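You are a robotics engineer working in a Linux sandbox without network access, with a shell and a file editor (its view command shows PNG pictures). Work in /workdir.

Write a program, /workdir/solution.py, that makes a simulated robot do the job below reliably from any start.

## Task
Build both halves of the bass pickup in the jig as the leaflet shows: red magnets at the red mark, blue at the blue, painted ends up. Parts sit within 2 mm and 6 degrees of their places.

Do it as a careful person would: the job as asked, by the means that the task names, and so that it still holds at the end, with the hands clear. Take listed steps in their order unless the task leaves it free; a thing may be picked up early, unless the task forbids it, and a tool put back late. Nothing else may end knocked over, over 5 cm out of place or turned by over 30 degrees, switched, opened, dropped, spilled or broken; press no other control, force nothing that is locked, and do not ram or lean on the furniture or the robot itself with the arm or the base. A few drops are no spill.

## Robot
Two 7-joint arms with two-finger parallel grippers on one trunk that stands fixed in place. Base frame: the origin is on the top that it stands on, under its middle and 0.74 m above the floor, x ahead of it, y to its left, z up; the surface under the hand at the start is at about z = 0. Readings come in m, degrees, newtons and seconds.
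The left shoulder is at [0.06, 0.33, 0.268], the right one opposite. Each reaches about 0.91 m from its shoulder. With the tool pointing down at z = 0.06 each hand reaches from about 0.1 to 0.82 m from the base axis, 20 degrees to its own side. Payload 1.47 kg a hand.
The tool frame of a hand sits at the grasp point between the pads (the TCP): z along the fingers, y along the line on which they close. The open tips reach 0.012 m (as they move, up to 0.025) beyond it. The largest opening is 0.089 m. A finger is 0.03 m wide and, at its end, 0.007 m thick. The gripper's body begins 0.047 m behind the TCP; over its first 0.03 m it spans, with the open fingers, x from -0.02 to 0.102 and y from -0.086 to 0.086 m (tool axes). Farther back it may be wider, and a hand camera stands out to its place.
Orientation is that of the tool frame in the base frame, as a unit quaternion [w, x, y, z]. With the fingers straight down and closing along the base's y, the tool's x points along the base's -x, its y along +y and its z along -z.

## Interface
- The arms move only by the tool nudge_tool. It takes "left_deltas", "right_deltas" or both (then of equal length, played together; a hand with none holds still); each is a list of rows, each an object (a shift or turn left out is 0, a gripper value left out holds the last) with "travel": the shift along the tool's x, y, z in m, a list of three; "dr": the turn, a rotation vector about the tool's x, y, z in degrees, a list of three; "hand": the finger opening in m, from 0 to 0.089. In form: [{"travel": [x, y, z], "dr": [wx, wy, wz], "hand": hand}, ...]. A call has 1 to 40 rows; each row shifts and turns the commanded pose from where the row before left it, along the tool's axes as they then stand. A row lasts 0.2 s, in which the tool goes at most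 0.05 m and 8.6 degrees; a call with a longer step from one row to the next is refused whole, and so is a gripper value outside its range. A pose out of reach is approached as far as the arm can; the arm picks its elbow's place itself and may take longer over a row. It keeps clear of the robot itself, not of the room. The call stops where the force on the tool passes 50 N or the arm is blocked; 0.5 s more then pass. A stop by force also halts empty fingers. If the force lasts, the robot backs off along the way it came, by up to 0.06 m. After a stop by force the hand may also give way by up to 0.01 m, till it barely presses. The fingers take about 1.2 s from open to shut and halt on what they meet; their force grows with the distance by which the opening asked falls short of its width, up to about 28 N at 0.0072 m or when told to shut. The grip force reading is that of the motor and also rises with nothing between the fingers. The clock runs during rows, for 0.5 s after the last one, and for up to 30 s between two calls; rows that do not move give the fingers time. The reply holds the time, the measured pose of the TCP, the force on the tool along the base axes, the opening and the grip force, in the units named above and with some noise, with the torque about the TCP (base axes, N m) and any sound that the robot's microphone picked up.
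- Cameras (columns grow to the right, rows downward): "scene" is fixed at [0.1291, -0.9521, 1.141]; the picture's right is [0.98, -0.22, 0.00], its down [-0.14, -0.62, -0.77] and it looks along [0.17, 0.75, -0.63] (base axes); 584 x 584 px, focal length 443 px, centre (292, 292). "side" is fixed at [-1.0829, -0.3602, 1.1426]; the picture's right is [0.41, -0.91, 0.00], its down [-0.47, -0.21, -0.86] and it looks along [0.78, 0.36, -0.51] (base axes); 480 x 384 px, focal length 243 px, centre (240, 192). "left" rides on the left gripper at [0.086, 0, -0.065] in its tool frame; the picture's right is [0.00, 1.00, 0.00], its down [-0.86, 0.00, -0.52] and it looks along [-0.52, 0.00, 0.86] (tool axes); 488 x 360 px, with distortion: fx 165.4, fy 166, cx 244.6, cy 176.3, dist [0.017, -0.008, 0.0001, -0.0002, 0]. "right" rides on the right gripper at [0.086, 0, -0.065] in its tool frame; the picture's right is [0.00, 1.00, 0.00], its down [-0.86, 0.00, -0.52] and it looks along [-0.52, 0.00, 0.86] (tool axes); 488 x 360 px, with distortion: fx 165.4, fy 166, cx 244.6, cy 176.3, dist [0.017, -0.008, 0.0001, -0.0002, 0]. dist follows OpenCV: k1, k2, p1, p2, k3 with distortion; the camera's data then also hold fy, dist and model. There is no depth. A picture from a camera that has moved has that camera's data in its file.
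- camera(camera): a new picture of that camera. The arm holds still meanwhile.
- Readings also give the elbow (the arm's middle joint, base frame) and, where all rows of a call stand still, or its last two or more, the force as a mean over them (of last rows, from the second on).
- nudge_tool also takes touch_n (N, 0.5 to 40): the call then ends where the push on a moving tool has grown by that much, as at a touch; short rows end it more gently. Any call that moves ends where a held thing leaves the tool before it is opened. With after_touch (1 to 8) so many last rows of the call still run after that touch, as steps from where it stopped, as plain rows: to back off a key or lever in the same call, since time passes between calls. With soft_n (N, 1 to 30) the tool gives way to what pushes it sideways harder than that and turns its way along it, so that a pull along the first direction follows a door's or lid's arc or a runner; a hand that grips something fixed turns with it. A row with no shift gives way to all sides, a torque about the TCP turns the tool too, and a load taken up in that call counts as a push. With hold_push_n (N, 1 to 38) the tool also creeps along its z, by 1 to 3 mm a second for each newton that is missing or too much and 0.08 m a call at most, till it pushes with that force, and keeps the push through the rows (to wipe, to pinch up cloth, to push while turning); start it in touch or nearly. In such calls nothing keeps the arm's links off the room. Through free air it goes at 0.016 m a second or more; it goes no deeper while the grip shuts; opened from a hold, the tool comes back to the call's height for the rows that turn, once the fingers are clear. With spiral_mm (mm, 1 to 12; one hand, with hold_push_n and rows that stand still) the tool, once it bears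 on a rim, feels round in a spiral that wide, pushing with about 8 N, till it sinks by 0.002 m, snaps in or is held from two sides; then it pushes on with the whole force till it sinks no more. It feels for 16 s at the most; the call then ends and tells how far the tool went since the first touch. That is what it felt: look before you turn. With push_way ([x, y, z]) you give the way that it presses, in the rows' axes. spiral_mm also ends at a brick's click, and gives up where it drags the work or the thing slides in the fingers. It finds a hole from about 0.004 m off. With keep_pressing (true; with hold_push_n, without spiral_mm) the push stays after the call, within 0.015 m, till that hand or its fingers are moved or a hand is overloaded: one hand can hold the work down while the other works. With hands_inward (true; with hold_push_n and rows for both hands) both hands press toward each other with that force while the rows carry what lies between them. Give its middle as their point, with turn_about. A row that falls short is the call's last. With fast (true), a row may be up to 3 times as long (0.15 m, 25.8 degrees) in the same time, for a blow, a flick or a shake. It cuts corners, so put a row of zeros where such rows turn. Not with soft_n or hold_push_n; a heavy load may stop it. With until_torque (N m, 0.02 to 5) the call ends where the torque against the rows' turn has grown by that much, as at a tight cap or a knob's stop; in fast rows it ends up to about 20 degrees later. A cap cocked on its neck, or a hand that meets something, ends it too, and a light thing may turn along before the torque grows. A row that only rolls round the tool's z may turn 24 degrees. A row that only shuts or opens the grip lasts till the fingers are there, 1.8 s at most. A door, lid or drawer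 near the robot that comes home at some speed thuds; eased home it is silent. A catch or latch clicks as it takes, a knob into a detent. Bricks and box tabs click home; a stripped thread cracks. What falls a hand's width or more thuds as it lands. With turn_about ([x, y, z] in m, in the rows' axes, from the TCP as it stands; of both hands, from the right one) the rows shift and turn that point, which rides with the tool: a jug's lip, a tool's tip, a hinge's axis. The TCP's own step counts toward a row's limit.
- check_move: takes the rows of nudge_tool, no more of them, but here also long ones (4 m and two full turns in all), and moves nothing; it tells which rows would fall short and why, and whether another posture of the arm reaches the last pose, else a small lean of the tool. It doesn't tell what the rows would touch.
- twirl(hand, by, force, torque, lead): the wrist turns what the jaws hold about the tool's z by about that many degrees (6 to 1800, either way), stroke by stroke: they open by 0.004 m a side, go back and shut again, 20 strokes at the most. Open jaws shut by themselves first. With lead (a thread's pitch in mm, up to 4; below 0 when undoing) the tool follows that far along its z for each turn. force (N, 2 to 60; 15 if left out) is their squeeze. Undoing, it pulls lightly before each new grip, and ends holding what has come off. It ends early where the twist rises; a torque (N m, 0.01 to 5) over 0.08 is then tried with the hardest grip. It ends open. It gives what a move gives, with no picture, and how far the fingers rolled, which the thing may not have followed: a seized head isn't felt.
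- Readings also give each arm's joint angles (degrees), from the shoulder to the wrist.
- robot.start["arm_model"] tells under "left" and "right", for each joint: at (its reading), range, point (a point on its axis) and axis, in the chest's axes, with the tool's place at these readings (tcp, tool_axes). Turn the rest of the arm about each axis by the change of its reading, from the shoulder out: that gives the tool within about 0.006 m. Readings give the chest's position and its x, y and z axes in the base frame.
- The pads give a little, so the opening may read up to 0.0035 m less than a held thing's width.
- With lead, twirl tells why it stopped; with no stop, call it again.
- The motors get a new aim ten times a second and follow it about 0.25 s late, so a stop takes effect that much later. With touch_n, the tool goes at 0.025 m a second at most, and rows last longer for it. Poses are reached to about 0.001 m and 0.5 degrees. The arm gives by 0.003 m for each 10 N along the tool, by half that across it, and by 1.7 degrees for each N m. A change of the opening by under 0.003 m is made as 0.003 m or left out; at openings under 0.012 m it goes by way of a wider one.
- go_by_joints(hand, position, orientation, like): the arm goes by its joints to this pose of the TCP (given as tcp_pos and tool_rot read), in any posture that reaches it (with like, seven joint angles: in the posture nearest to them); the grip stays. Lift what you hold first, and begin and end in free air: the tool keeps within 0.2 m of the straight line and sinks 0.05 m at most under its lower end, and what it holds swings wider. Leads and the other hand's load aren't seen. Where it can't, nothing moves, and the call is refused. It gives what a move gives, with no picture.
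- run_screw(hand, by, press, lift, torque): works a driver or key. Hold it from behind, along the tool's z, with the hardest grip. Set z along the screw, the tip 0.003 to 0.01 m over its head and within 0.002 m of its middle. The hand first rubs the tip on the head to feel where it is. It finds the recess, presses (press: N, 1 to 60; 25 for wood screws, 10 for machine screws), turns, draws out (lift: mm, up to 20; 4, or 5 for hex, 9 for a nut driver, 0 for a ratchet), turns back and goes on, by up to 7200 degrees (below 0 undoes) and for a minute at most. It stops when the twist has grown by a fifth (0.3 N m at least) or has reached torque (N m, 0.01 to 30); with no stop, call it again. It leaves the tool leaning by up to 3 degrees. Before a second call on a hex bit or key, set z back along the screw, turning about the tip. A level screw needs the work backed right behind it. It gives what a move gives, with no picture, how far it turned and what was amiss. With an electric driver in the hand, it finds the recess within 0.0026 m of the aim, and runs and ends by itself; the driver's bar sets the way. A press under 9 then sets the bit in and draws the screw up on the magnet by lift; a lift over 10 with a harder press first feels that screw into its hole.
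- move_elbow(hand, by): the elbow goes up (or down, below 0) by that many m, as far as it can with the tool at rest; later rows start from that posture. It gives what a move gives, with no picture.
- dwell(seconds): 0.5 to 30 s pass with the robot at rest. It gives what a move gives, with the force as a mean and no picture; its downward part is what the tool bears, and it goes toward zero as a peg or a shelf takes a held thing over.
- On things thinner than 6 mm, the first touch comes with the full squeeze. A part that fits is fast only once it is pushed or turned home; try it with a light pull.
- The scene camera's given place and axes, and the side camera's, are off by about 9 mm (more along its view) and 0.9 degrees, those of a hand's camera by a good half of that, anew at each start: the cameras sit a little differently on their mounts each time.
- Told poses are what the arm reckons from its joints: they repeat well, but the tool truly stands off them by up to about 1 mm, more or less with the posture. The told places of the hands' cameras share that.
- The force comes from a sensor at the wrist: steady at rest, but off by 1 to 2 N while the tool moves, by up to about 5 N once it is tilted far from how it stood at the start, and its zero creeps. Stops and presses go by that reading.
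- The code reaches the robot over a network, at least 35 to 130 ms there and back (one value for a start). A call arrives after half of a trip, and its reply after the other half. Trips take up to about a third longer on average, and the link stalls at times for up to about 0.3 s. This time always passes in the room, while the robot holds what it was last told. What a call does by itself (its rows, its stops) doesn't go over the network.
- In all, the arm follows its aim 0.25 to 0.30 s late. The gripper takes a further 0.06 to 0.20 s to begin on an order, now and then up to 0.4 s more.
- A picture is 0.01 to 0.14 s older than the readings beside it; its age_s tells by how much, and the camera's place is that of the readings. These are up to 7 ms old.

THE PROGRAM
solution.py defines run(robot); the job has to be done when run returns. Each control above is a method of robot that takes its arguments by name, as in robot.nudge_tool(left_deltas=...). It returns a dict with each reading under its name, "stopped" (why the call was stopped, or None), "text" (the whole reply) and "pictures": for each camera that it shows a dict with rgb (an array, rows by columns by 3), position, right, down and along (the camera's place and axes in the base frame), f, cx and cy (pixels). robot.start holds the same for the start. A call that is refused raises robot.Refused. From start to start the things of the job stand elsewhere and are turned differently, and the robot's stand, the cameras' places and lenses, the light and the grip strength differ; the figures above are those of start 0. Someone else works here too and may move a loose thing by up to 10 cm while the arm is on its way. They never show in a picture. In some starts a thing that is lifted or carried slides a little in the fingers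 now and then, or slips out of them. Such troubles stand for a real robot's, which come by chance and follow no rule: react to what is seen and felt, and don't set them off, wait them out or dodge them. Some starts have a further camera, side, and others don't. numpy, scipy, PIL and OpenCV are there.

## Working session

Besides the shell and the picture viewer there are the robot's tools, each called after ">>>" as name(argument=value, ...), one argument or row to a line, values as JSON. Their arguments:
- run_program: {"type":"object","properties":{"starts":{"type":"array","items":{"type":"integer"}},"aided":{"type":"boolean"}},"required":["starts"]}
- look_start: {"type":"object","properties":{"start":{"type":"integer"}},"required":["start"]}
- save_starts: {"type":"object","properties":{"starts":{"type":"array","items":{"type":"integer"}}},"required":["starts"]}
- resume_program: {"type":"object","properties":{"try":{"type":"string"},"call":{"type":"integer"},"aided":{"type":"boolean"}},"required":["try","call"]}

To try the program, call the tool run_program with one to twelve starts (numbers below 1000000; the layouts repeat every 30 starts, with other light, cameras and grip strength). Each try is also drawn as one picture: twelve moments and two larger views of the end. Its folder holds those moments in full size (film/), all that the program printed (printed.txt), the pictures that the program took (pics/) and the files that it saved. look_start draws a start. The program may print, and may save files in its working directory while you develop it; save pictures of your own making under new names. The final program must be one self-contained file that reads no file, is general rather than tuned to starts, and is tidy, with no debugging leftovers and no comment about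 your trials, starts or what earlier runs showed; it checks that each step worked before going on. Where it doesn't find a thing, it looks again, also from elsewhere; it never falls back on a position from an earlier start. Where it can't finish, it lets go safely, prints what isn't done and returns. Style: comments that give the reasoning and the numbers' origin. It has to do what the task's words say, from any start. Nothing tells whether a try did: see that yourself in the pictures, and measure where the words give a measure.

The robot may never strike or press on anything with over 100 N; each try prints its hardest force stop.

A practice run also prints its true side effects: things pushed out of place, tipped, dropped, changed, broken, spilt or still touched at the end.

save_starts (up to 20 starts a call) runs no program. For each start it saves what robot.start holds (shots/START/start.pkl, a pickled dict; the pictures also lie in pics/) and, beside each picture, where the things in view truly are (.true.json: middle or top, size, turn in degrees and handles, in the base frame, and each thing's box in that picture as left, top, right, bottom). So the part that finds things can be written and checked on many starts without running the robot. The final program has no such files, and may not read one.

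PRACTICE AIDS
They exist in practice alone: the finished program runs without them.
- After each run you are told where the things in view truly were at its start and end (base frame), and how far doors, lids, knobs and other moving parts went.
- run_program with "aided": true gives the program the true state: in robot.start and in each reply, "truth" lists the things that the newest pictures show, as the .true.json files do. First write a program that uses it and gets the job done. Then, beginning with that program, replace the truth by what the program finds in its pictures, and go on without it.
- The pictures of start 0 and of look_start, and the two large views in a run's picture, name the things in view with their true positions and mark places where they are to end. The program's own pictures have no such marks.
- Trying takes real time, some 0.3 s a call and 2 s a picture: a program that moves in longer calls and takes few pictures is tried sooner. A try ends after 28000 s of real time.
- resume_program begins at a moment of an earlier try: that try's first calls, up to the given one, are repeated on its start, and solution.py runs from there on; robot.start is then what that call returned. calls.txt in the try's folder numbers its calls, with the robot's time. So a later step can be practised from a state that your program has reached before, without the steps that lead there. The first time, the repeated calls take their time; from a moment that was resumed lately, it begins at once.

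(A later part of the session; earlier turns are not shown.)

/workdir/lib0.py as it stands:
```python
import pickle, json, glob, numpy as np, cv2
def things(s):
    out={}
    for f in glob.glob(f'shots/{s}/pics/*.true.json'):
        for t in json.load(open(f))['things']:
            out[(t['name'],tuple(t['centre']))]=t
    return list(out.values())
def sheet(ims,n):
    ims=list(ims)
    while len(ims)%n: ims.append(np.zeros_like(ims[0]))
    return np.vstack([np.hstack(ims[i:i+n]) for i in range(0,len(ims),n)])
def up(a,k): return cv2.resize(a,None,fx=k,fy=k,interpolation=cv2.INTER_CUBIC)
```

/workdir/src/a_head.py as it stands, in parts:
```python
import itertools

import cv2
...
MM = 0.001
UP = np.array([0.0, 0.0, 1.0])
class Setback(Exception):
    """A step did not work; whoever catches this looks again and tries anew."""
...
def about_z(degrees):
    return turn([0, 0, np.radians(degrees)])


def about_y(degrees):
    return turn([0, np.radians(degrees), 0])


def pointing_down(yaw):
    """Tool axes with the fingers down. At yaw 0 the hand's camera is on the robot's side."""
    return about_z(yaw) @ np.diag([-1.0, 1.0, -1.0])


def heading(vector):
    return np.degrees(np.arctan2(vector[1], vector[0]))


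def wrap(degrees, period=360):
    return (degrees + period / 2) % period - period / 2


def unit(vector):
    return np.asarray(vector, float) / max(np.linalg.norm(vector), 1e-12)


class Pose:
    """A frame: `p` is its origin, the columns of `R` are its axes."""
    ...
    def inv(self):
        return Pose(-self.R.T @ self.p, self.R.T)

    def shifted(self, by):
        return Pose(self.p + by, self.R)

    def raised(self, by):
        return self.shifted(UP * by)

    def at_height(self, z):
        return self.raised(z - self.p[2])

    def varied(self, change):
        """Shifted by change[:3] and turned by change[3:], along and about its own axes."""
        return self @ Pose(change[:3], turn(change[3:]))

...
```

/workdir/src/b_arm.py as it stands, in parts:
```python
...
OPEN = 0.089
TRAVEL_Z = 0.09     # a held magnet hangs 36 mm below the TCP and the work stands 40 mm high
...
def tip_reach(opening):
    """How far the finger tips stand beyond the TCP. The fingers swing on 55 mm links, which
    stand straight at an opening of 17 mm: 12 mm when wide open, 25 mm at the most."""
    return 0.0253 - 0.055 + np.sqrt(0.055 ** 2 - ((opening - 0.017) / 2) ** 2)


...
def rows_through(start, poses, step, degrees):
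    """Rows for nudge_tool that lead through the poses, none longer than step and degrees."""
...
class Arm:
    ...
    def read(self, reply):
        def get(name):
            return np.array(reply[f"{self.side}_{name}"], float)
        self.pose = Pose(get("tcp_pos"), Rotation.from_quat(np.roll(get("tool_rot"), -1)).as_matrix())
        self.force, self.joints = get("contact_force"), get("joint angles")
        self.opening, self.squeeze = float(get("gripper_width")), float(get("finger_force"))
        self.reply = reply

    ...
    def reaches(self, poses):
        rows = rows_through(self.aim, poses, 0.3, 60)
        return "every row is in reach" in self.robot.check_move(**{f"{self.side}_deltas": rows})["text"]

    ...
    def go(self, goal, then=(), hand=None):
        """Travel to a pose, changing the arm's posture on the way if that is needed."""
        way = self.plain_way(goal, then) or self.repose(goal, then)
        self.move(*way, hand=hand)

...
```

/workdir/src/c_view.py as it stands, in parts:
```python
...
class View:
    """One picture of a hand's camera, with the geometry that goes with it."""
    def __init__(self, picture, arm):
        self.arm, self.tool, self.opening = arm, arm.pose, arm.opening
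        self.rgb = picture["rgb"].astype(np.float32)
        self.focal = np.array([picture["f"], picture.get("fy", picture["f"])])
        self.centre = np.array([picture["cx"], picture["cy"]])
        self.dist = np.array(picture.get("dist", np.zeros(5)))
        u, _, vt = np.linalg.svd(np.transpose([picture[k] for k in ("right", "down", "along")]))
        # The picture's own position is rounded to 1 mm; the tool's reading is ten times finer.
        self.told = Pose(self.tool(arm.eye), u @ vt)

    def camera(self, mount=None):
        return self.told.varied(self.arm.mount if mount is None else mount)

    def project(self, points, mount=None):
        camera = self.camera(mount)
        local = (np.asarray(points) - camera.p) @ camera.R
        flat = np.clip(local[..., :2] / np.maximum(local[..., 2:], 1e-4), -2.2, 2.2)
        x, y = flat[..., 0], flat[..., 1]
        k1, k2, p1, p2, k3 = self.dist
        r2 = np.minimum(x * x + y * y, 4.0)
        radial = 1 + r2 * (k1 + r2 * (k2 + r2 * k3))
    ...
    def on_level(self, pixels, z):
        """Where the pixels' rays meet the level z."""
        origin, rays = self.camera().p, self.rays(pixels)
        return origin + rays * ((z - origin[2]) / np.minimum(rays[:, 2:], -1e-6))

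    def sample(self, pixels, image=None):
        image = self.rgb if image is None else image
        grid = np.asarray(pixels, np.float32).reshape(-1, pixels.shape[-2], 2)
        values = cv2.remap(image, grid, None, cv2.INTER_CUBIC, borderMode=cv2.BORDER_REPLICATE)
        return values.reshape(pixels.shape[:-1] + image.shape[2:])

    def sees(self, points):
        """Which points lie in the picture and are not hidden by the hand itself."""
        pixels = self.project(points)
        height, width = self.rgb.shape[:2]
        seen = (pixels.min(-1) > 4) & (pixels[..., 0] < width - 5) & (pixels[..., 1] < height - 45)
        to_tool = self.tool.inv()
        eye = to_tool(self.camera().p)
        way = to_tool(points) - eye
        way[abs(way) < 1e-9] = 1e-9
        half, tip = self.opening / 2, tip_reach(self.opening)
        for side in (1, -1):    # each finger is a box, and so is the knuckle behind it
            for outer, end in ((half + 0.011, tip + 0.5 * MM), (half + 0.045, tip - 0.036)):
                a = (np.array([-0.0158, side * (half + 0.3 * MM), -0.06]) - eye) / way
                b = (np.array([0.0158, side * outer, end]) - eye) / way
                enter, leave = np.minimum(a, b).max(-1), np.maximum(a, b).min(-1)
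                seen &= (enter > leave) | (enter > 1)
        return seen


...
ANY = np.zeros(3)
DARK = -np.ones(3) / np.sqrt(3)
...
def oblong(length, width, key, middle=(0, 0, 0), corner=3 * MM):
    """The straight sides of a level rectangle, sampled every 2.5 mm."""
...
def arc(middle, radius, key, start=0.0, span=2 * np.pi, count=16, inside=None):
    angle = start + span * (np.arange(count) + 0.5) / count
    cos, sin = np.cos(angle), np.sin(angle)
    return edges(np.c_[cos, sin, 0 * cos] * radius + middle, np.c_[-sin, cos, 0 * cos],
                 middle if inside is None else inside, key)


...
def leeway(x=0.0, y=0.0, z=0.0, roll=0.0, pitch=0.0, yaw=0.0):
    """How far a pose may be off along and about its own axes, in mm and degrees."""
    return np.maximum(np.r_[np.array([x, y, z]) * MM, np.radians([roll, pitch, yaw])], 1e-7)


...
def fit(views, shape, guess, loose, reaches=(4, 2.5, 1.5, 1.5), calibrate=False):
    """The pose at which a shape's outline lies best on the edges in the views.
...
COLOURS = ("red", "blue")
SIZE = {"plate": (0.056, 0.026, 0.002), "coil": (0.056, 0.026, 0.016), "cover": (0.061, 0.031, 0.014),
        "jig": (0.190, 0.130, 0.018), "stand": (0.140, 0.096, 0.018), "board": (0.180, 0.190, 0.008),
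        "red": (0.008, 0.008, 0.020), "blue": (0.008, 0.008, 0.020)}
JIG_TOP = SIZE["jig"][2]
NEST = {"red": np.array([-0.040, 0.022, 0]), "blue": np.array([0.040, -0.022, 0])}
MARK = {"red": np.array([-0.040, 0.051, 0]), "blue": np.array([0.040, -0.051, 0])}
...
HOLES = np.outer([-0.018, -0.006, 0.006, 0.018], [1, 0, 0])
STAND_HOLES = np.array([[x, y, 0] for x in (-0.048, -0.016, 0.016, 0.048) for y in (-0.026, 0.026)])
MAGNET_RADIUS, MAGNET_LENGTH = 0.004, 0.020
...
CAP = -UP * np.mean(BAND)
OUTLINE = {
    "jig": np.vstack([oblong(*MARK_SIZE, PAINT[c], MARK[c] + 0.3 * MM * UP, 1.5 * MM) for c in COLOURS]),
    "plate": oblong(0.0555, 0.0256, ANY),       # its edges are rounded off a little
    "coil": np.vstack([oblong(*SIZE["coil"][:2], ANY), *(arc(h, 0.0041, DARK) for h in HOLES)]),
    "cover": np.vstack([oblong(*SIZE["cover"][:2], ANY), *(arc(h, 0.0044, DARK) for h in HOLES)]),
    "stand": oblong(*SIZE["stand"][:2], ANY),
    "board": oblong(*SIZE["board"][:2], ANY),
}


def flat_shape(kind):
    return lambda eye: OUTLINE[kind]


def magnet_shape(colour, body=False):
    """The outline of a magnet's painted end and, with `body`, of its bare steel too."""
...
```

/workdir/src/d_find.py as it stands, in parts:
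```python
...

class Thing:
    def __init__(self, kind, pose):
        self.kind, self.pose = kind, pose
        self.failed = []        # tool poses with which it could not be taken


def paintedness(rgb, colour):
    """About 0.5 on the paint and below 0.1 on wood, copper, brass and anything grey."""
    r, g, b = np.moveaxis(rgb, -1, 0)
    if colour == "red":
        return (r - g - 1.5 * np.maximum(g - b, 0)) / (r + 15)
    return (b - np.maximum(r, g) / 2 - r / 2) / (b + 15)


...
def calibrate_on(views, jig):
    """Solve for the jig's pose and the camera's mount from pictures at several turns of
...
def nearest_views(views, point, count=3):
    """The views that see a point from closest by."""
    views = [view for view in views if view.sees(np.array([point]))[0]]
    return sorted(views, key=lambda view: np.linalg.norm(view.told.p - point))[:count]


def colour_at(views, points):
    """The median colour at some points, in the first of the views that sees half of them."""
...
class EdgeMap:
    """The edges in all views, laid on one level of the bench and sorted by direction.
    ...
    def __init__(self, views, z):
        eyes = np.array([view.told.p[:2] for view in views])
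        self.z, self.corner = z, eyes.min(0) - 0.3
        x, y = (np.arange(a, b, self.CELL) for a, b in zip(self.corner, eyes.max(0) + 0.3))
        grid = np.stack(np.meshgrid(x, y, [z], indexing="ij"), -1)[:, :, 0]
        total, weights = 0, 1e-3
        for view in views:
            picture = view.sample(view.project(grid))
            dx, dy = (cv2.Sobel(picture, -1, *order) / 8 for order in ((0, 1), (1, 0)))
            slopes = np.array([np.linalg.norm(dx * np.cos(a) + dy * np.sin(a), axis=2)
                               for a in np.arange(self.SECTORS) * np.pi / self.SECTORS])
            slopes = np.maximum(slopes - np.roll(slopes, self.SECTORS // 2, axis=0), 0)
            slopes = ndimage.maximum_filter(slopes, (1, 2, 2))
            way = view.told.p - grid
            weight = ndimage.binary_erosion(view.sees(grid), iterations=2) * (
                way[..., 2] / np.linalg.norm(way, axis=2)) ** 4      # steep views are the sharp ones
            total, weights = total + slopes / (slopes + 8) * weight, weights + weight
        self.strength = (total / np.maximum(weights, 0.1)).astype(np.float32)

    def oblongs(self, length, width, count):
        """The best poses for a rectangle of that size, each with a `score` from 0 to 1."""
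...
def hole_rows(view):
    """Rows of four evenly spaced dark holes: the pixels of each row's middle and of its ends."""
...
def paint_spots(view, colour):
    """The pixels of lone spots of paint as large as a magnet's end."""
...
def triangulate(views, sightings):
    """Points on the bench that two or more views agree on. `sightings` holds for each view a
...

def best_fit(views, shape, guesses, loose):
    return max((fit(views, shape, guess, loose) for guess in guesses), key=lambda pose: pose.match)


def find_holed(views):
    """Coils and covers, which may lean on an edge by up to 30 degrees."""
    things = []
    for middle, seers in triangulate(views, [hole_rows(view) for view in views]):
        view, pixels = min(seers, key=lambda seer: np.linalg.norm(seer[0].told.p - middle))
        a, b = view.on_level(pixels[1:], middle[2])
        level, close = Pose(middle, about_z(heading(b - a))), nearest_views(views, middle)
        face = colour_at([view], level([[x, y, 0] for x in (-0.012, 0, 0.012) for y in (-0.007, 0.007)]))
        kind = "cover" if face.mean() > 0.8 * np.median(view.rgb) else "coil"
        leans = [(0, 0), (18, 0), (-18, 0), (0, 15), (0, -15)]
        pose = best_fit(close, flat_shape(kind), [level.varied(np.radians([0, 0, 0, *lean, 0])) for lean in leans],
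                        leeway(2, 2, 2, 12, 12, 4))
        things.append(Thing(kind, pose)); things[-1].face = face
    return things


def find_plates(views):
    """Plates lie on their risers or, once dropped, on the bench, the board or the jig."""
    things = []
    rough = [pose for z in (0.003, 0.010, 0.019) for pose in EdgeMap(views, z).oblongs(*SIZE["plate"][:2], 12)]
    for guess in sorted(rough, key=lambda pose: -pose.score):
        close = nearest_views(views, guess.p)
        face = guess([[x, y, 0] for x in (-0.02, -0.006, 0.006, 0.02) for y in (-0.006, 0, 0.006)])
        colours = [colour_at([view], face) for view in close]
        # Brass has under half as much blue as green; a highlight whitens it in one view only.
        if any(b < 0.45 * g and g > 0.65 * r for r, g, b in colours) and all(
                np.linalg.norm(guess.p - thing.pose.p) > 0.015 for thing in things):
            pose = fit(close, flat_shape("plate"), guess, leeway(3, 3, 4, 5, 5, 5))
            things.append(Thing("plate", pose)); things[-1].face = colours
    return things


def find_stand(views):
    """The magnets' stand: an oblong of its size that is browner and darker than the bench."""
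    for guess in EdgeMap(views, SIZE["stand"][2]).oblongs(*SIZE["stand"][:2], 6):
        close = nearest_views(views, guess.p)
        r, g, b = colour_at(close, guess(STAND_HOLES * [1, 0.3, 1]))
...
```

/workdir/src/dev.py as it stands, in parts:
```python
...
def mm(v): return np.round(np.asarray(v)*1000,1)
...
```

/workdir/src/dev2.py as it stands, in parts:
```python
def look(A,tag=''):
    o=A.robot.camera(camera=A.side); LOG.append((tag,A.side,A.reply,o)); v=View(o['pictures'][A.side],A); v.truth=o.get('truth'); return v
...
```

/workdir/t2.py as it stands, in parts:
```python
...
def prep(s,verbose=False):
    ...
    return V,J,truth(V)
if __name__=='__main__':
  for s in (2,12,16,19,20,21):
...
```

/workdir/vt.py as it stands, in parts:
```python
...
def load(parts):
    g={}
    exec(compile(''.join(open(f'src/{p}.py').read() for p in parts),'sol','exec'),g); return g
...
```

View /workdir/v/a.png

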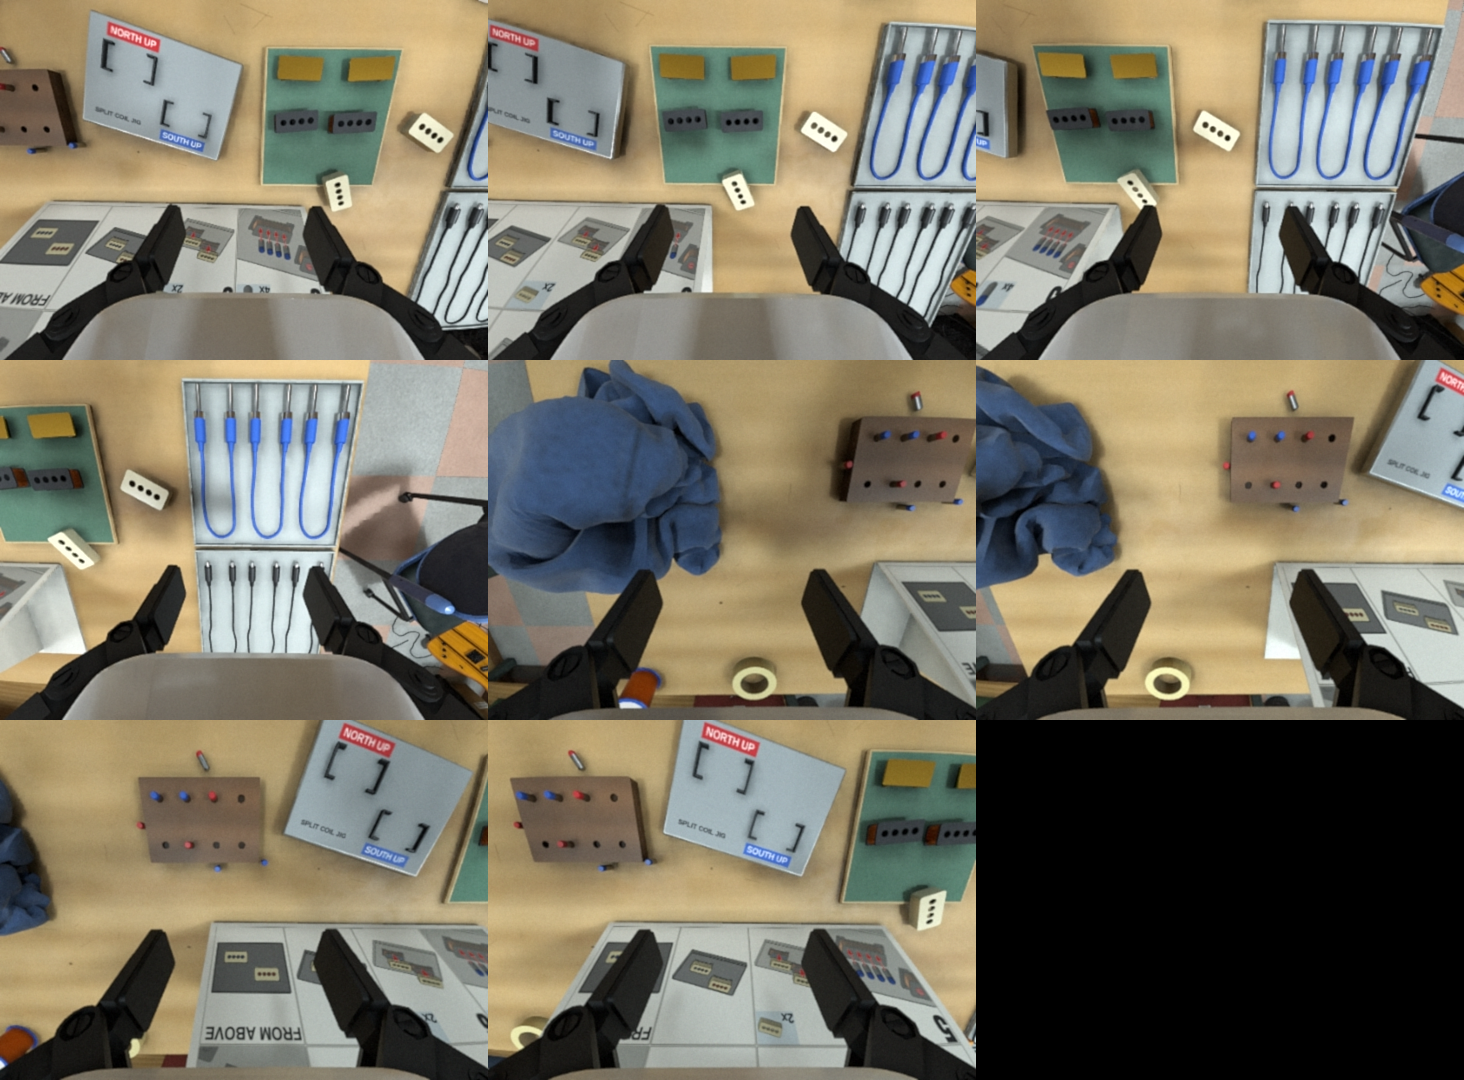

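```bash
cd /workdir; python3 - <<'E'
s=open('src/c_view.py').read()
s=s.replace("(pixels[..., 1] < height - 45)","(pixels[..., 1] < height - 75)")
s=s.replace('''    "stand": oblong(*SIZE["stand"][:2], ANY),
    "board": oblong(*SIZE["board"][:2], ANY),
''','''    "stand": oblong(*SIZE["stand"][:2], ANY),
''')
s=s.replace('''"stand": (0.140, 0.096, 0.018), "board": (0.180, 0.190, 0.008),
''','''"stand": (0.140, 0.096, 0.018),
        "bracket": (0.012, 0.034, 0.005),
''')
s=s.replace('''JIG_TOP = SIZE["jig"][2]
''','''JIG_TOP, BOARD_TOP, STAND_HOLE_FLOOR = SIZE["jig"][2], 0.008, 0.012
BRACKETS = np.array([[x, 0, SIZE["bracket"][2]] for x in (-0.026, 0.026)])    # from a nest's middle
''')
s=s.replace('''def flat_shape(kind):
    return lambda eye: OUTLINE[kind]
''','''def flat_shape(kind, holes=()):
    """The outline of a thing's top face, with those of its four holes that are open."""
    outline = np.vstack([OUTLINE[kind], *(arc(hole, HOLE_RADIUS[kind], DARK) for hole in holes)])
    return lambda eye: outline
''')
s=s.replace('''    "coil": np.vstack([oblong(*SIZE["coil"][:2], ANY), *(arc(h, 0.0041, DARK) for h in HOLES)]),
    "cover": np.vstack([oblong(*SIZE["cover"][:2], ANY), *(arc(h, 0.0044, DARK) for h in HOLES)]),
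    "stand": oblong(*SIZE["stand"][:2], ANY),
''','''    **{kind: oblong(*SIZE[kind][:2], ANY) for kind in ("coil", "cover", "stand")},
''')
s=s.replace('''STAND_HOLES =''','''HOLE_RADIUS = {"coil": 0.0041, "cover": 0.0044}
STAND_HOLES =''')
s+='''
def loose_shape(kind, body=False):
    if kind in COLOURS:
        return magnet_shape(kind, body)
    return flat_shape(kind, HOLES if kind in HOLE_RADIUS else ())


class Thing:
    def __init__(self, kind, pose):
        self.kind, self.pose = kind, pose

    @property
    def lies(self):
        """Whether it is a magnet on its side."""
        return self.kind in COLOURS and self.pose.tilt > 45


class Box:
    """The upright box round a thing, squared up with its longest level side."""

    def __init__(self, kind, pose):
        size = np.array(SIZE[kind])
        corners = pose(np.array(list(itertools.product((-0.5, 0.5), (-0.5, 0.5), (-1, 0)))) * size)
        self.axes = about_z(heading(pose.R[:, np.argmax(size * np.hypot(*pose.R[:2]))]))
        self.low, self.high = (corners @ self.axes).min(0), (corners @ self.axes).max(0)
        self.bottom, self.top = self.low[2], self.high[2]

    def distance(self, points):
        """How far points lie beside the box, seen from above; below 0 within it."""
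        local = (np.atleast_2d(points) @ self.axes)[:, :2]
        beyond = np.maximum(self.low[:2] - local, local - self.high[:2])
        return np.linalg.norm(beyond.clip(0), axis=1) + beyond.max(1).clip(None, 0)

    def filling(self):
        """Points all over its underside, 4 mm apart at most."""
        x, y = (np.linspace(a, b, int((b - a) / 0.004) + 2) for a, b in zip(self.low[:2], self.high[:2]))
        return np.array(list(itertools.product(x, y, [self.bottom]))) @ self.axes.T
'''
open('src/c_view.py','w').write(s)

s=open('src/d_find.py').read()
a=s.index('class Thing:'); b=s.index('def paintedness')
s=s[:a]+s[b:]
s=s.replace('''    """The views that see a point from closest by."""
    views = [view for view in views if view.sees(np.array([point]))[0]]
    return sorted(views, key=lambda view: np.linalg.norm(view.told.p - point))[:count]
''','''    """The views that see a point from closest by. They are all of one arm, since the two
    arms' readings differ by a millimetre or two."""
    views = sorted(views, key=lambda view: (not view.sees(np.array([point]))[0],
                                            np.linalg.norm(view.told.p - point)))
    return [view for view in views if view.arm is views[0].arm][:count]
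''')
s=s.replace('''        self.z, self.corner = z, eyes.min(0) - 0.3
        x, y = (np.arange(a, b, self.CELL) for a, b in zip(self.corner, eyes.max(0) + 0.3))''','''        self.z, self.corner = z, eyes.min(0) - 0.2
        x, y = (np.arange(a, b, self.CELL) for a, b in zip(self.corner, eyes.max(0) + 0.2))''')
a=s.index('def best_fit')
s=s[:a]+'''def best_fit(views, shape, guesses, loose):
    """The best of the fits from several first guesses; a nearly perfect one ends the search."""
    poses = []
    for guess in guesses:
        poses.append(fit(views, shape, guess, loose))
        if poses[-1].match > 0.93:
            break
    return max(poses, key=lambda pose: pose.match)


def around(pose, spread=3 * MM):
    """First guesses that together catch a thing within 5 mm of a pose."""
    return [pose.shifted([x * spread, y * spread, 0]) for x in (0, -1, 1) for y in (0, -1, 1)]


def fit_flat(views, kind, guess):
    """A plate, coil or cover lies level, unless it fits clearly better leaning on an edge."""
    shape, level = loose_shape(kind), Pose(guess.p, about_z(guess.yaw))
    pose = best_fit(views, shape, around(level), leeway(3, 3, 2, 0, 0, 4))
    if pose.match > 0.93:
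        return pose
    leans = [level.varied(np.radians([0, 0, 0, *lean, 0])) for lean in ((18, 0), (-18, 0), (0, 12), (0, -12))]
    leaning = best_fit(views, shape, [guess, *leans], leeway(2, 2, 2, 12, 12, 4))
    return leaning if leaning.match > pose.match + 0.1 else pose


def distinct(things, apart):
    """Of things found twice, the better match counts."""
    kept = []
    for thing in sorted(things, key=lambda thing: -thing.pose.match):
        if thing.pose.match > 0.45 and all(np.hypot(*(thing.pose.p - other.pose.p)[:2]) > apart for other in kept):
            kept.append(thing)
    return kept


def find_holed(views):
    """Coils and covers: a coil is much darker than the bench, a cover brighter."""
    things = []
    for middle, seers in triangulate(views, [hole_rows(view) for view in views]):
        view, pixels = min(seers, key=lambda seer: np.linalg.norm(seer[0].told.p - middle))
        a, b = view.on_level(pixels[1:], middle[2])
        guess = Pose(middle, about_z(heading(b - a)))
        face = colour_at([view], guess([[x, y, 0] for x in (-0.012, 0, 0.012) for y in (-0.007, 0.007)]))
        kind = "cover" if face.mean() > 0.8 * np.median(view.rgb) else "coil"
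        things.append(Thing(kind, fit_flat(nearest_views(views, middle), kind, guess)))
    return distinct(things, 0.02)


def find_plates(views):
    """Plates lie on their risers or, once dropped, on the bench, the board or the jig."""
    things = []
    for z in (0.003, 0.010, 0.019):
        for guess in EdgeMap(views, z).oblongs(*SIZE["plate"][:2], 12):
            close = nearest_views(views, guess.p)
            face = guess([[x, y, 0] for x in (-0.02, -0.006, 0.006, 0.02) for y in (-0.006, 0, 0.006)])
            # Brass has under half as much blue as green; a highlight whitens it in one view only.
            if any(b < 0.45 * g and g > 0.6 * r for r, g, b in (colour_at([view], face) for view in close)):
                things.append(Thing("plate", fit_flat(close, "plate", guess)))
    return distinct(things, 0.02)


def find_stand(views):
    """The magnets' stand: an oblong of its size that is browner and darker than the bench."""
    for guess in EdgeMap(views, SIZE["stand"][2]).oblongs(*SIZE["stand"][:2], 6):
        close = nearest_views(views, guess.p)
        r, g, b = colour_at(close, guess(STAND_HOLES * [1, 0.3, 1]))
        if r > 1.1 * g and g > b and g < 0.85 * colour_at(close, guess(OUTLINE["stand"][:, :3] * 1.25))[1]:
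            pose = fit(close, flat_shape("stand"), guess, leeway(3, 3, 2, 0, 0, 3))
            if pose.match > 0.5:
                return pose.at_height(SIZE["stand"][2])
    return None


def lying(cap, direction):
    """A magnet that lies with its paint at `cap`, pointing along a heading; its x points up."""
    axes = about_z(direction) @ about_y(90) @ about_z(180)
    return Pose(cap - axes @ CAP, axes)


def fit_lying(views, colour, cap):
    """The steel lies where a stripe beside the paint differs from both of its sides."""
    stripe = np.array([[[0, y, -d] for d in np.linspace(0.008, 0.018, 6)] for y in (0, 0.0062, -0.0062)])

    def contrast(pose):
        middle, left, right = np.concatenate([view.sample(view.project(pose(stripe))) for view in views], 1)
        return np.minimum(*(np.linalg.norm(middle - side, axis=1) for side in (left, right))).mean()

    guess = max((lying(cap, direction) for direction in range(0, 360, 6)), key=contrast)
    return fit(views, magnet_shape(colour, True), guess, leeway(0, 1.5, 1.5, 6), (2.5, 1.5, 1.5))


def find_magnets(views, colour, floor_under):
    """A survey's heights are good to 3 mm. That tells a magnet that stands (paint 17 mm above
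    its floor) from one that lies (4 mm) and from those printed on the leaflet."""
    things = []
    for cap, seers in triangulate(views, [paint_spots(view, colour) for view in views]):
        close = nearest_views([view for view, _ in seers], cap)
        pose = fit(close, magnet_shape(colour), Pose(cap - CAP), leeway(2, 2, 2), (2, 1.5, 1.5))
        r, g, _ = colour_at(close, arc(cap * [1, 1, 0] + UP * BOARD_TOP, 0.012, ANY)[:, :3])
        floor = max(floor_under(pose.p), BOARD_TOP if g > 1.3 * r else 0)      # the board is green
        height = pose(CAP)[2] - floor
        if -0.003 < height < 0.011:
            things.append(Thing(colour, fit_lying(close, colour, np.r_[cap[:2], floor + MAGNET_RADIUS])))
        elif 0.011 <= height < 0.023:
            match, pose = pose.match, pose.at_height(floor + MAGNET_LENGTH)
            pose.match = match
            things.append(Thing(colour, pose))
    return distinct(things, 0.005)

'''
open('src/d_find.py','w').write(s)
E
cat > t3.py <<'E'
from t2 import *
NAMES={'plate':'plate','coil':'wound','cover':'cover','red':'north','blue':'south'}
def report(things,T):
    used=set(); out=[]
    for th in things:
        c=th.pose([0,0,-SIZE[th.kind][2]/2]); C=[t for t in T if NAMES[th.kind] in t['name']]
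        t=min(C,key=lambda t:np.linalg.norm(t['centre']-c)); d=(c-t['centre'])*1000
        ok=np.linalg.norm(d)<8
        if ok: used.add(id(t))
        bad=not ok or abs(th.pose.tilt-t['tilt'])>3 or np.linalg.norm(d)>3 or th.pose.match<.6
        if bad: print('  ',th.kind,'m %.2f'%th.pose.match,('d %s tilt %.0f/%d'%(d.round(1),th.pose.tilt,t['tilt']) if ok else 'FALSE %s'%c.round(3)))
        out.append('%s%.0f'%(th.kind[:3],th.pose.match*100))
    print('  ',' '.join(out))
    for t in T:
        if any(n in t['name'] for n in NAMES.values()) and id(t) not in used: print('   MISSED',t['name'],t['centre'],t['tilt'])
if __name__=='__main__':
  for s in (0,5,10,11,15,19,20,23,28):
    V,J,T=prep(s); print('==',s)
    S=[v for v in V if v.tag=='s0']
    t0=time.time(); st=find_stand(S)
    def floor(p):
        if np.linalg.norm((st(STAND_HOLES)-p)[:,:2],axis=1).min()<.004: return STAND_HOLE_FLOOR
        return max([0]+[b.top for b in (Box('stand',st),Box('jig',J)) if b.distance(p)[0]<.002])
    th=find_holed(S); t1=time.time(); th+=find_plates(S); t2=time.time(); th+=find_magnets(S,'red',floor)+find_magnets(S,'blue',floor); t3=time.time()
    report(th,T); print('   t %.1f %.1f %.1f'%(t1-t0,t2-t1,t3-t2))
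E
python3 t3.py
```

```text
== 0
   coi86 cov86 coi85 cov74 pla92 pla92 red100 red68 red64 red60 blu98 blu95 blu82 blu77
   t 2.8 3.4 1.8
== 5
   coi99 cov97 coi91 cov88 pla99 pla99 red90 red85 red78 red67 blu92 blu88 blu83 blu74
   t 2.4 3.0 1.8
== 10
   cov100 cov100 coi98 coi95 pla100 pla100 red94 red92 red90 red88 blu95 blu95 blu87 blu82
   t 2.1 2.6 1.7
== 11
   cov83 cov82 coi72 coi68 pla68 pla66 red95 red91 red88 red80 blu100 blu100 blu97 blu88
   t 2.8 3.6 1.8
== 15
   cov100 cov100 coi99 coi94 pla100 pla100 red86 red85 red82 red74 blu95 blu87 blu85 blu85
   t 2.1 3.0 1.7
== 19
   cov100 cov100 coi99 coi97 pla100 pla99 red94 red88 red85 red82 blu92 blu86 blu83 blu78
   t 2.3 2.9 1.8
== 20
   cover m 0.56 d [-0.4  0.1 -0.6] tilt 0/0
   coi91 cov86 coi86 cov56 pla99 pla92 red74 red72 red65 red62 blu82 blu79 blu79 blu73
   t 2.8 3.0 1.7
== 23
   red m 0.59 d [-0.2  0.   0. ] tilt 0/0
   cov100 cov100 coi99 coi97 pla100 pla99 red87 red81 red73 red59 blu94 blu87 blu82 blu79
   t 2.2 3.0 1.8
== 28
   coil m 0.59 d [-0.5  0.1  0.7] tilt 0/0
   cov92 cov80 coi78 coi59 pla77 pla61 red77 red72 red69 red64 blu83 blu82 blu81 blu69
   t 2.8 3.6 1.7
```

```bash
cd /workdir; wc -l src/*; python3 -c "
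from vt import *
G=load(['a_head','b_arm','c_view','d_find']); print('ok', [k for k in ('Box','Thing','fit_flat','find_magnets') if k in G])"; sed -n 100,175p src/b_arm.py
```

```text
   88 src/a_head.py
  224 src/b_arm.py
  266 src/c_view.py
  304 src/d_find.py
   14 src/dev.py
   48 src/dev2.py
  944 total
ok ['Box', 'Thing', 'fit_flat', 'find_magnets']
        self.linkage = Linkage(start["arm_model"][side], chest)
        self.column = self.linkage.points[0, :2]
        self.outward = np.sign(self.column[1])
        self.read(start)
        self.aim = self.pose        # rows count from the commanded pose, not the measured one
        self.eye = self.pose.inv()(start["pictures"][side]["position"])
        self.mount = np.zeros(6)    # how the camera sits off its told place, in its own axes

    def read(self, reply):
        def get(name):
            return np.array(reply[f"{self.side}_{name}"], float)
        self.pose = Pose(get("tcp_pos"), Rotation.from_quat(np.roll(get("tool_rot"), -1)).as_matrix())
        self.force, self.joints = get("contact_force"), get("joint angles")
        self.opening, self.squeeze = float(get("gripper_width")), float(get("finger_force"))
        self.reply = reply

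    def send(self, rows, **options):
        self.read(self.robot.nudge_tool(**{f"{self.side}_deltas": rows}, **options))
        return self.reply

    def move(self, *poses, step=0.04, hand=None):
        """Straight lines through free air."""
        rows = rows_through(self.aim, poses, step, 8.4)
        if hand is not None:
            rows[0]["hand"] = hand
        for first in range(0, len(rows), 40):
            reply = self.send(rows[first:first + 40])
            if reply["stopped"] or "out of reach" in reply["text"]:
                self.aim = self.pose
                raise Setback(f"the {self.side} arm was held up: {reply['stopped'] or 'out of reach'}")
        self.aim = poses[-1]

    def feel(self, pose, newtons, step=2 * MM):
        """Go straight toward the pose until something pushes back. True if it did."""
        start = self.aim
        step = max(step, np.linalg.norm(pose.p - start.p) / 39)
        reply = self.send(rows_through(start, [pose], step, 4), touch_n=newtons)
        if "out of reach" in reply["text"]:
            self.aim = self.pose
            raise Setback(f"the {self.side} arm fell short")
        self.aim = pose
        if reply["stopped"]:        # the commanded pose stays on the line, as far as the tool got
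            way = unit(pose.p - start.p)
            self.aim = Pose(start.p + way * ((self.pose.p - start.p) @ way), pose.R)
        return bool(reply["stopped"])

    def grip(self, opening):
        self.send([{"hand": float(opening)}])

    def reaches(self, poses):
        rows = rows_through(self.aim, poses, 0.3, 60)
        return "every row is in reach" in self.robot.check_move(**{f"{self.side}_deltas": rows})["text"]

    def ways_to(self, goal):
        """The ways over the work to a pose, for either sense of turning the wrist."""
        start = self.aim
        near = np.linalg.norm(goal.p[:2] - start.p[:2]) < 0.03
        spin = wrap(heading(goal.R[:, 1]) - heading(start.R[:, 1]))
        ways = []
        for twist in (spin, spin - np.copysign(360, spin)):
            if near and abs(twist) < 20:
                ways.append([goal])
                continue
            a, b = (pose.at_height(max(start.p[2], goal.p[2], TRAVEL_Z)) for pose in (start, goal))
            lean = turn_vector(a.R.T @ about_z(-twist) @ b.R)
            count = int(np.ceil(max(np.linalg.norm(b.p - a.p) / 0.078, abs(twist) / 33, 1)))
            way = [a] if a.p[2] > start.p[2] else []
            for t in np.arange(1, count + 1) / count:
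                p = a.p + (b.p - a.p) * t
                if t < 1:
                    if abs(twist) > 40 and abs(p[1]) < 0.45:
                        # The camera swings 0.1 m out, and the leaflet stands behind the work.
                        p[0] = min(p[0], 0.34)
                    radial = p[:2] - self.column
                    p[:2] = self.column + unit(radial) * max(np.linalg.norm(radial), NEAREST)
                way.append(Pose(p, about_z(twist * t) @ a.R @ turn(lean * t)))
```

```bash
cd /workdir; cat ex6.py | sed -n 1,70p | cut -c1-220; python3 - <<'E'
s=open('src/a_head.py').read()
s=s.replace("import itertools\n","import copy\nimport itertools\n")
s=s.replace('''    def at_height(self, z):''','''    def backed(self, by):
        """Drawn back along its own z, as a hand draws back from what it points at."""
        return self.shifted(-self.R[:, 2] * by)

    def spun(self, degrees):
        return Pose(self.p, self.R @ about_z(degrees))

    def levelled(self):
        return Pose(self.p, about_z(self.yaw))

    def at_height(self, z):''')
open('src/a_head.py','w').write(s)

s=open('src/b_arm.py').read()
s=s.replace('''        self.mount = np.zeros(6)    # how the camera sits off its told place, in its own axes
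''','''        self.mount = np.zeros(6)    # how the camera sits off its told place, in its own axes
        self.calibrated = False
''')
a=s.index('    def send(self'); b=s.index('    def reaches(self')
s=s[:a]+'''    def look(self):
        return View(self.robot.camera(camera=self.side)["pictures"][self.side], self)

    def send(self, rows, **options):
        """Play some rows. Returns why they were stopped early, if they were."""
        self.read(self.robot.nudge_tool(**{f"{self.side}_deltas": rows}, **options))
        stopped = self.reply["stopped"] or ""
        if "out of reach" in self.reply["text"] or "left the tool" in stopped or (stopped and not options):
            self.aim = self.pose
            raise Setback(f"the {self.side} arm was stopped: {stopped.split(';')[0] or 'out of reach'}")
        return stopped

    def move(self, *poses, step=0.04, hand=None):
        """Straight lines through free air."""
        rows = rows_through(self.aim, poses, step, 8.4)
        if hand is not None:
            rows[0]["hand"] = float(hand)
        for first in range(0, len(rows), 40):
            self.send(rows[first:first + 40])
        self.aim = poses[-1]

    def settle(self, goal):
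        """Come down onto a pose to within 0.2 mm. The joints stick by up to half a millimetre,
        but alike each time that the tool comes the same way, so the aim can allow for it."""
        for _ in range(3):
            aim = Pose(goal.p + self.aim.p - self.pose.p, goal.R @ self.pose.R.T @ self.aim.R)
            self.move(aim.raised(4 * MM), aim, step=4 * MM)
            miss = goal.inv() @ self.pose
            if np.hypot(*miss.p[:2]) < 0.2 * MM and abs(miss.yaw) < 0.3:
                return

    def feel(self, pose, newtons, step=2 * MM, slow=1.0):
        """Go straight toward a pose until something pushes back. A stop acts a row late, so
        the last stretch (`slow`), where a touch is due, goes in short steps."""
        start = self.aim
        way = unit(pose.p - start.p)
        near = pose.shifted(-way * slow) if np.linalg.norm(pose.p - start.p) > slow else start
        rows = rows_through(start, [near], 5 * MM, 4) if near is not start else []
        touched = self.send(rows + rows_through(near, [pose], step, 4), touch_n=newtons)
        # After a touch the commanded pose stays on the line, as far along as the tool got.
        self.aim = Pose(start.p + way * ((self.pose.p - start.p) @ way), pose.R) if touched else pose
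        return bool(touched)

    def spiral(self, newtons, millimetres):
        """Bear down on a rim and feel round for the hole."""
        self.send([{}], hold_push_n=newtons, spiral_mm=millimetres)
        self.aim = self.pose

    def grip(self, opening):
        self.send([{"hand": float(opening)}])

'''+s[b:]
open('src/b_arm.py','w').write(s)

s=open('src/c_view.py').read()
s=s.replace('''        self.told = Pose(self.tool(arm.eye), u @ vt)
''','''        self.told = Pose(self.tool(arm.eye), u @ vt)
        # What blocks the view, as boxes in the tool's frame: each finger and the knuckle behind it.
        half, tip = arm.opening / 2, tip_reach(arm.opening)
        self.blinds = [([-0.0158, side * (half + 0.3 * MM), -0.06], [0.0158, side * (half + thick), end])
                       for side in (1, -1) for thick, end in ((0.011, tip + 0.5 * MM), (0.045, tip - 0.036))]

    def past(self, kind, held):
        """The same view, for whatever shows past a thing in the hand."""
        view, points = copy.copy(self), held(corners(kind))
        view.blinds = [*self.blinds, (points.min(0) - MM, points.max(0) + MM)]
        return view
''')
s=s.replace("self.arm, self.tool, self.opening = arm, arm.pose, arm.opening","self.arm, self.tool = arm, arm.pose")
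a=s.index("        half, tip = self.opening / 2"); b=s.index("        return seen\n")
s=s[:a]+'''        for blind in self.blinds:
            a, b = ((corner - eye) / way for corner in blind)
            enter, leave = np.minimum(a, b).max(-1), np.maximum(a, b).min(-1)
            seen &= (enter > leave) | (enter > 1)
'''+s[b:]
s=s.replace('''class Box:
''','''def corners(kind):
    return np.array(list(itertools.product((-0.5, 0.5), (-0.5, 0.5), (-1, 0)))) * SIZE[kind]


class Box:
''')
s=s.replace('''        size = np.array(SIZE[kind])
        corners = pose(np.array(list(itertools.product((-0.5, 0.5), (-0.5, 0.5), (-1, 0)))) * size)
        self.axes = about_z(heading(pose.R[:, np.argmax(size * np.hypot(*pose.R[:2]))]))
        self.low, self.high = (corners @ self.axes).min(0), (corners @ self.axes).max(0)
''','''        self.axes = about_z(heading(pose.R[:, np.argmax(np.hypot(*pose.R[:2]) * SIZE[kind])]))
        points = pose(corners(kind)) @ self.axes
        self.low, self.high = points.min(0), points.max(0)
''')
open('src/c_view.py','w').write(s)
s=open('src/d_find.py').read()
s=s.replace("shape, level = loose_shape(kind), Pose(guess.p, about_z(guess.yaw))","shape, level = loose_shape(kind), guess.levelled()")
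open('src/d_find.py','w').write(s)
E
cat > src/e_plan.py <<'E'

# --------------------------------------------------------------------------- ways to hold things

# How far the finger tips go below a thing's top. On a plate they pass its underside by 2 mm;
# on a magnet they leave 11 mm free, of which 6 go into the coil before it is let go.
DEPTH = {"plate": 0.004, "coil": 0.010, "cover": 0.009, "red": 0.009, "blue": 0.009}
AT_EDGE = 0.0105    # this far from a finger's middle, a magnet is flush with its edge


class Grip:
    """`held` is the thing's pose in the tool, `width` what the jaws span, `room` their gap on
    either side before they shut. `drawback` counts against it when grips are compared."""

    def __init__(self, held, width, room, drawback):
        self.held, self.width, self.drawback = held, width, drawback
        self.opening = width + 2 * room
        # What the fingers sweep as they shut; they thicken from 7 mm by 1 mm in 9.
        self.fingers = np.array([[x, side * y, tip_reach(width) - up]
                                 for x in np.linspace(-0.015, 0.015, 7) for side in (1, -1)
                                 for up in (0.001, 0.008, 0.016, 0.028)
                                 for y in np.linspace(width / 2 + MM, self.opening / 2 + 0.007 + up / 9, 3)])


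def from_above(kind, along=0.0, room=0.005, drawback=0.0, endwise=False, lean=0):
    """A grip on an upright thing, which sits `along` toward the camera's side of the fingers."""
    width = SIZE[kind][0 if endwise else 1]
    axes = about_y(lean) @ pointing_down(90 * endwise).T
    return Grip(Pose([along, 0, tip_reach(width) - DEPTH[kind]], axes), width, room, drawback)


def on_its_side(direction, along, room=0.005, drawback=0.0):
    """A grip on a lying magnet. The tips aim 1.5 mm below its underside, to stop on the floor."""
    width = MAGNET_LENGTH if direction % 180 else 2 * MAGNET_RADIUS
    axes = about_z(direction) @ about_y(90)
    middle = np.array([along, 0, tip_reach(width) - MAGNET_RADIUS - 1.5 * MM])
    return Grip(Pose(middle + axes[:, 2] * MAGNET_LENGTH / 2, axes), width, room, drawback)


def grips_for(thing, to_slot):
    rooms = ((0.005, 0), (0.0025, 2))
    if thing.lies and to_slot:      # its painted end stands 12 mm clear, for the other hand to take
        return [on_its_side(0, 0.017, room, tight) for room, tight in rooms]
    if thing.lies:
        return [on_its_side(direction, along, room, tight + (direction % 180 > 0))
                for direction in (0, 90, 180) for along in (0, AT_EDGE, -AT_EDGE) for room, tight in rooms]
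    if thing.kind in COLOURS:       # a lean takes the wrist away from the arm's own column
        return [from_above(thing.kind, along, room, tight + hidden + lean / 4, lean=lean)
                for along, hidden in ((AT_EDGE, 0), (0, 1), (-AT_EDGE, 3)) for lean in (0, 12)
                for room, tight in rooms]
    return [from_above(thing.kind, along, room + MM, tight + odd, endwise)
            for along, endwise, odd in ((0, False, 0), (0.012, False, 1), (-0.012, False, 2), (0, True, 4))
            for room, tight in rooms]


def turnings(thing):
    """The poses that are the same to a thing's shape."""
    spins = [0] if thing.lies else range(0, 360, 15) if thing.kind in COLOURS else (0, 180)
    return [thing.pose.spun(degrees) for degrees in spins]


def clearance(points, boxes):
    """The least gap between some points and the boxes that stand higher than they are."""
    return min(box.distance(points[points[:, 2] < box.top]).min(initial=1.0) for box in boxes) if boxes else 1.0


HAND = np.array([[0.102, 0, -0.047], [0.102, 0, -0.09], *([x, y, -0.047] for x in (-0.02, 0.02) for y in (-0.07, 0.07))])


def strain(arm, tool):
    """How awkward a tool pose is for an arm: 0 is easy, 10 is at the limit."""
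    def excess(value, scale):
        return (max(value, 0) / scale) ** 2

    # With the fingers down, an arm reaches from 0.185 to 0.72 m from its column.
    reach = np.linalg.norm(tool.backed(0.25).p[:2] - arm.column)
    if not 0.14 < reach < 0.74:
        return np.inf
    hand = tool(HAND)
    to_columns = min(np.linalg.norm(hand[:, :2] - arm.column * [1, side], axis=1).min() for side in (1, -1))
    # The leaflet stands right behind the work and leans back by 0.73 m for each m of height.
    toward_leaflet = (hand[:, 0] - 0.73 * hand[:, 2]).max()
    return (excess(0.23 - reach, 0.015) + excess(reach - 0.66, 0.02) + excess(0.14 - to_columns, 0.015)
            + excess(toward_leaflet - 0.35, 0.025) + excess(0.055 - hand[:, 2].min(), 0.005))


class Plan:
    def __init__(self, cost, arm, thing, grip, pose):
        self.cost, self.arm, self.thing, self.grip, self.pose = cost, arm, thing, grip, pose


# --------------------------------------------------------------------------- the bench

# For each kind: how high its top ends above the jig; how far above that it first meets a
# rim (the brackets, the coil's face, the magnets' ends); and how far above it is let go.
TOP = {"plate": 0.002, "coil": 0.018, "cover": 0.020, "red": 0.022, "blue": 0.022}
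RIM = {"plate": 0.005, "coil": 0.003, "cover": 0.016, "red": 0.016, "blue": 0.016}
LET_GO = {"plate": 0.002, "coil": 0.0, "cover": 0.0, "red": 0.010, "blue": 0.010}
SPARE_SPOTS = ([0.045, 0.035, 0], [-0.045, -0.035, 0])      # the jig's two bare quarters


class Slot:
    def __init__(self, kind, half, hole=np.zeros(3)):
        self.kind, self.half, self.hole, self.filled = kind, half, hole, False

    def __str__(self):
        part = f"{self.kind} magnet" if self.kind in COLOURS else self.kind
        return f"a {part} at the {self.half} mark"


class Bench:
    """What is known to stand where, and which hand and grip suit a move best."""

    def __init__(self, arms):
        self.arms, self.jig, self.stand, self.loose = arms, None, None, []
        self.coils = {half: Pose(NEST[half]) for half in COLOURS}      # where they sit in their nests
        self.failed = []        # arms and tool poses that did not work out
        # The leaflet's order: plates, coils, red magnets, blue magnets, covers.
        self.slots = [*(Slot(kind, half) for kind in ("plate", "coil") for half in COLOURS),
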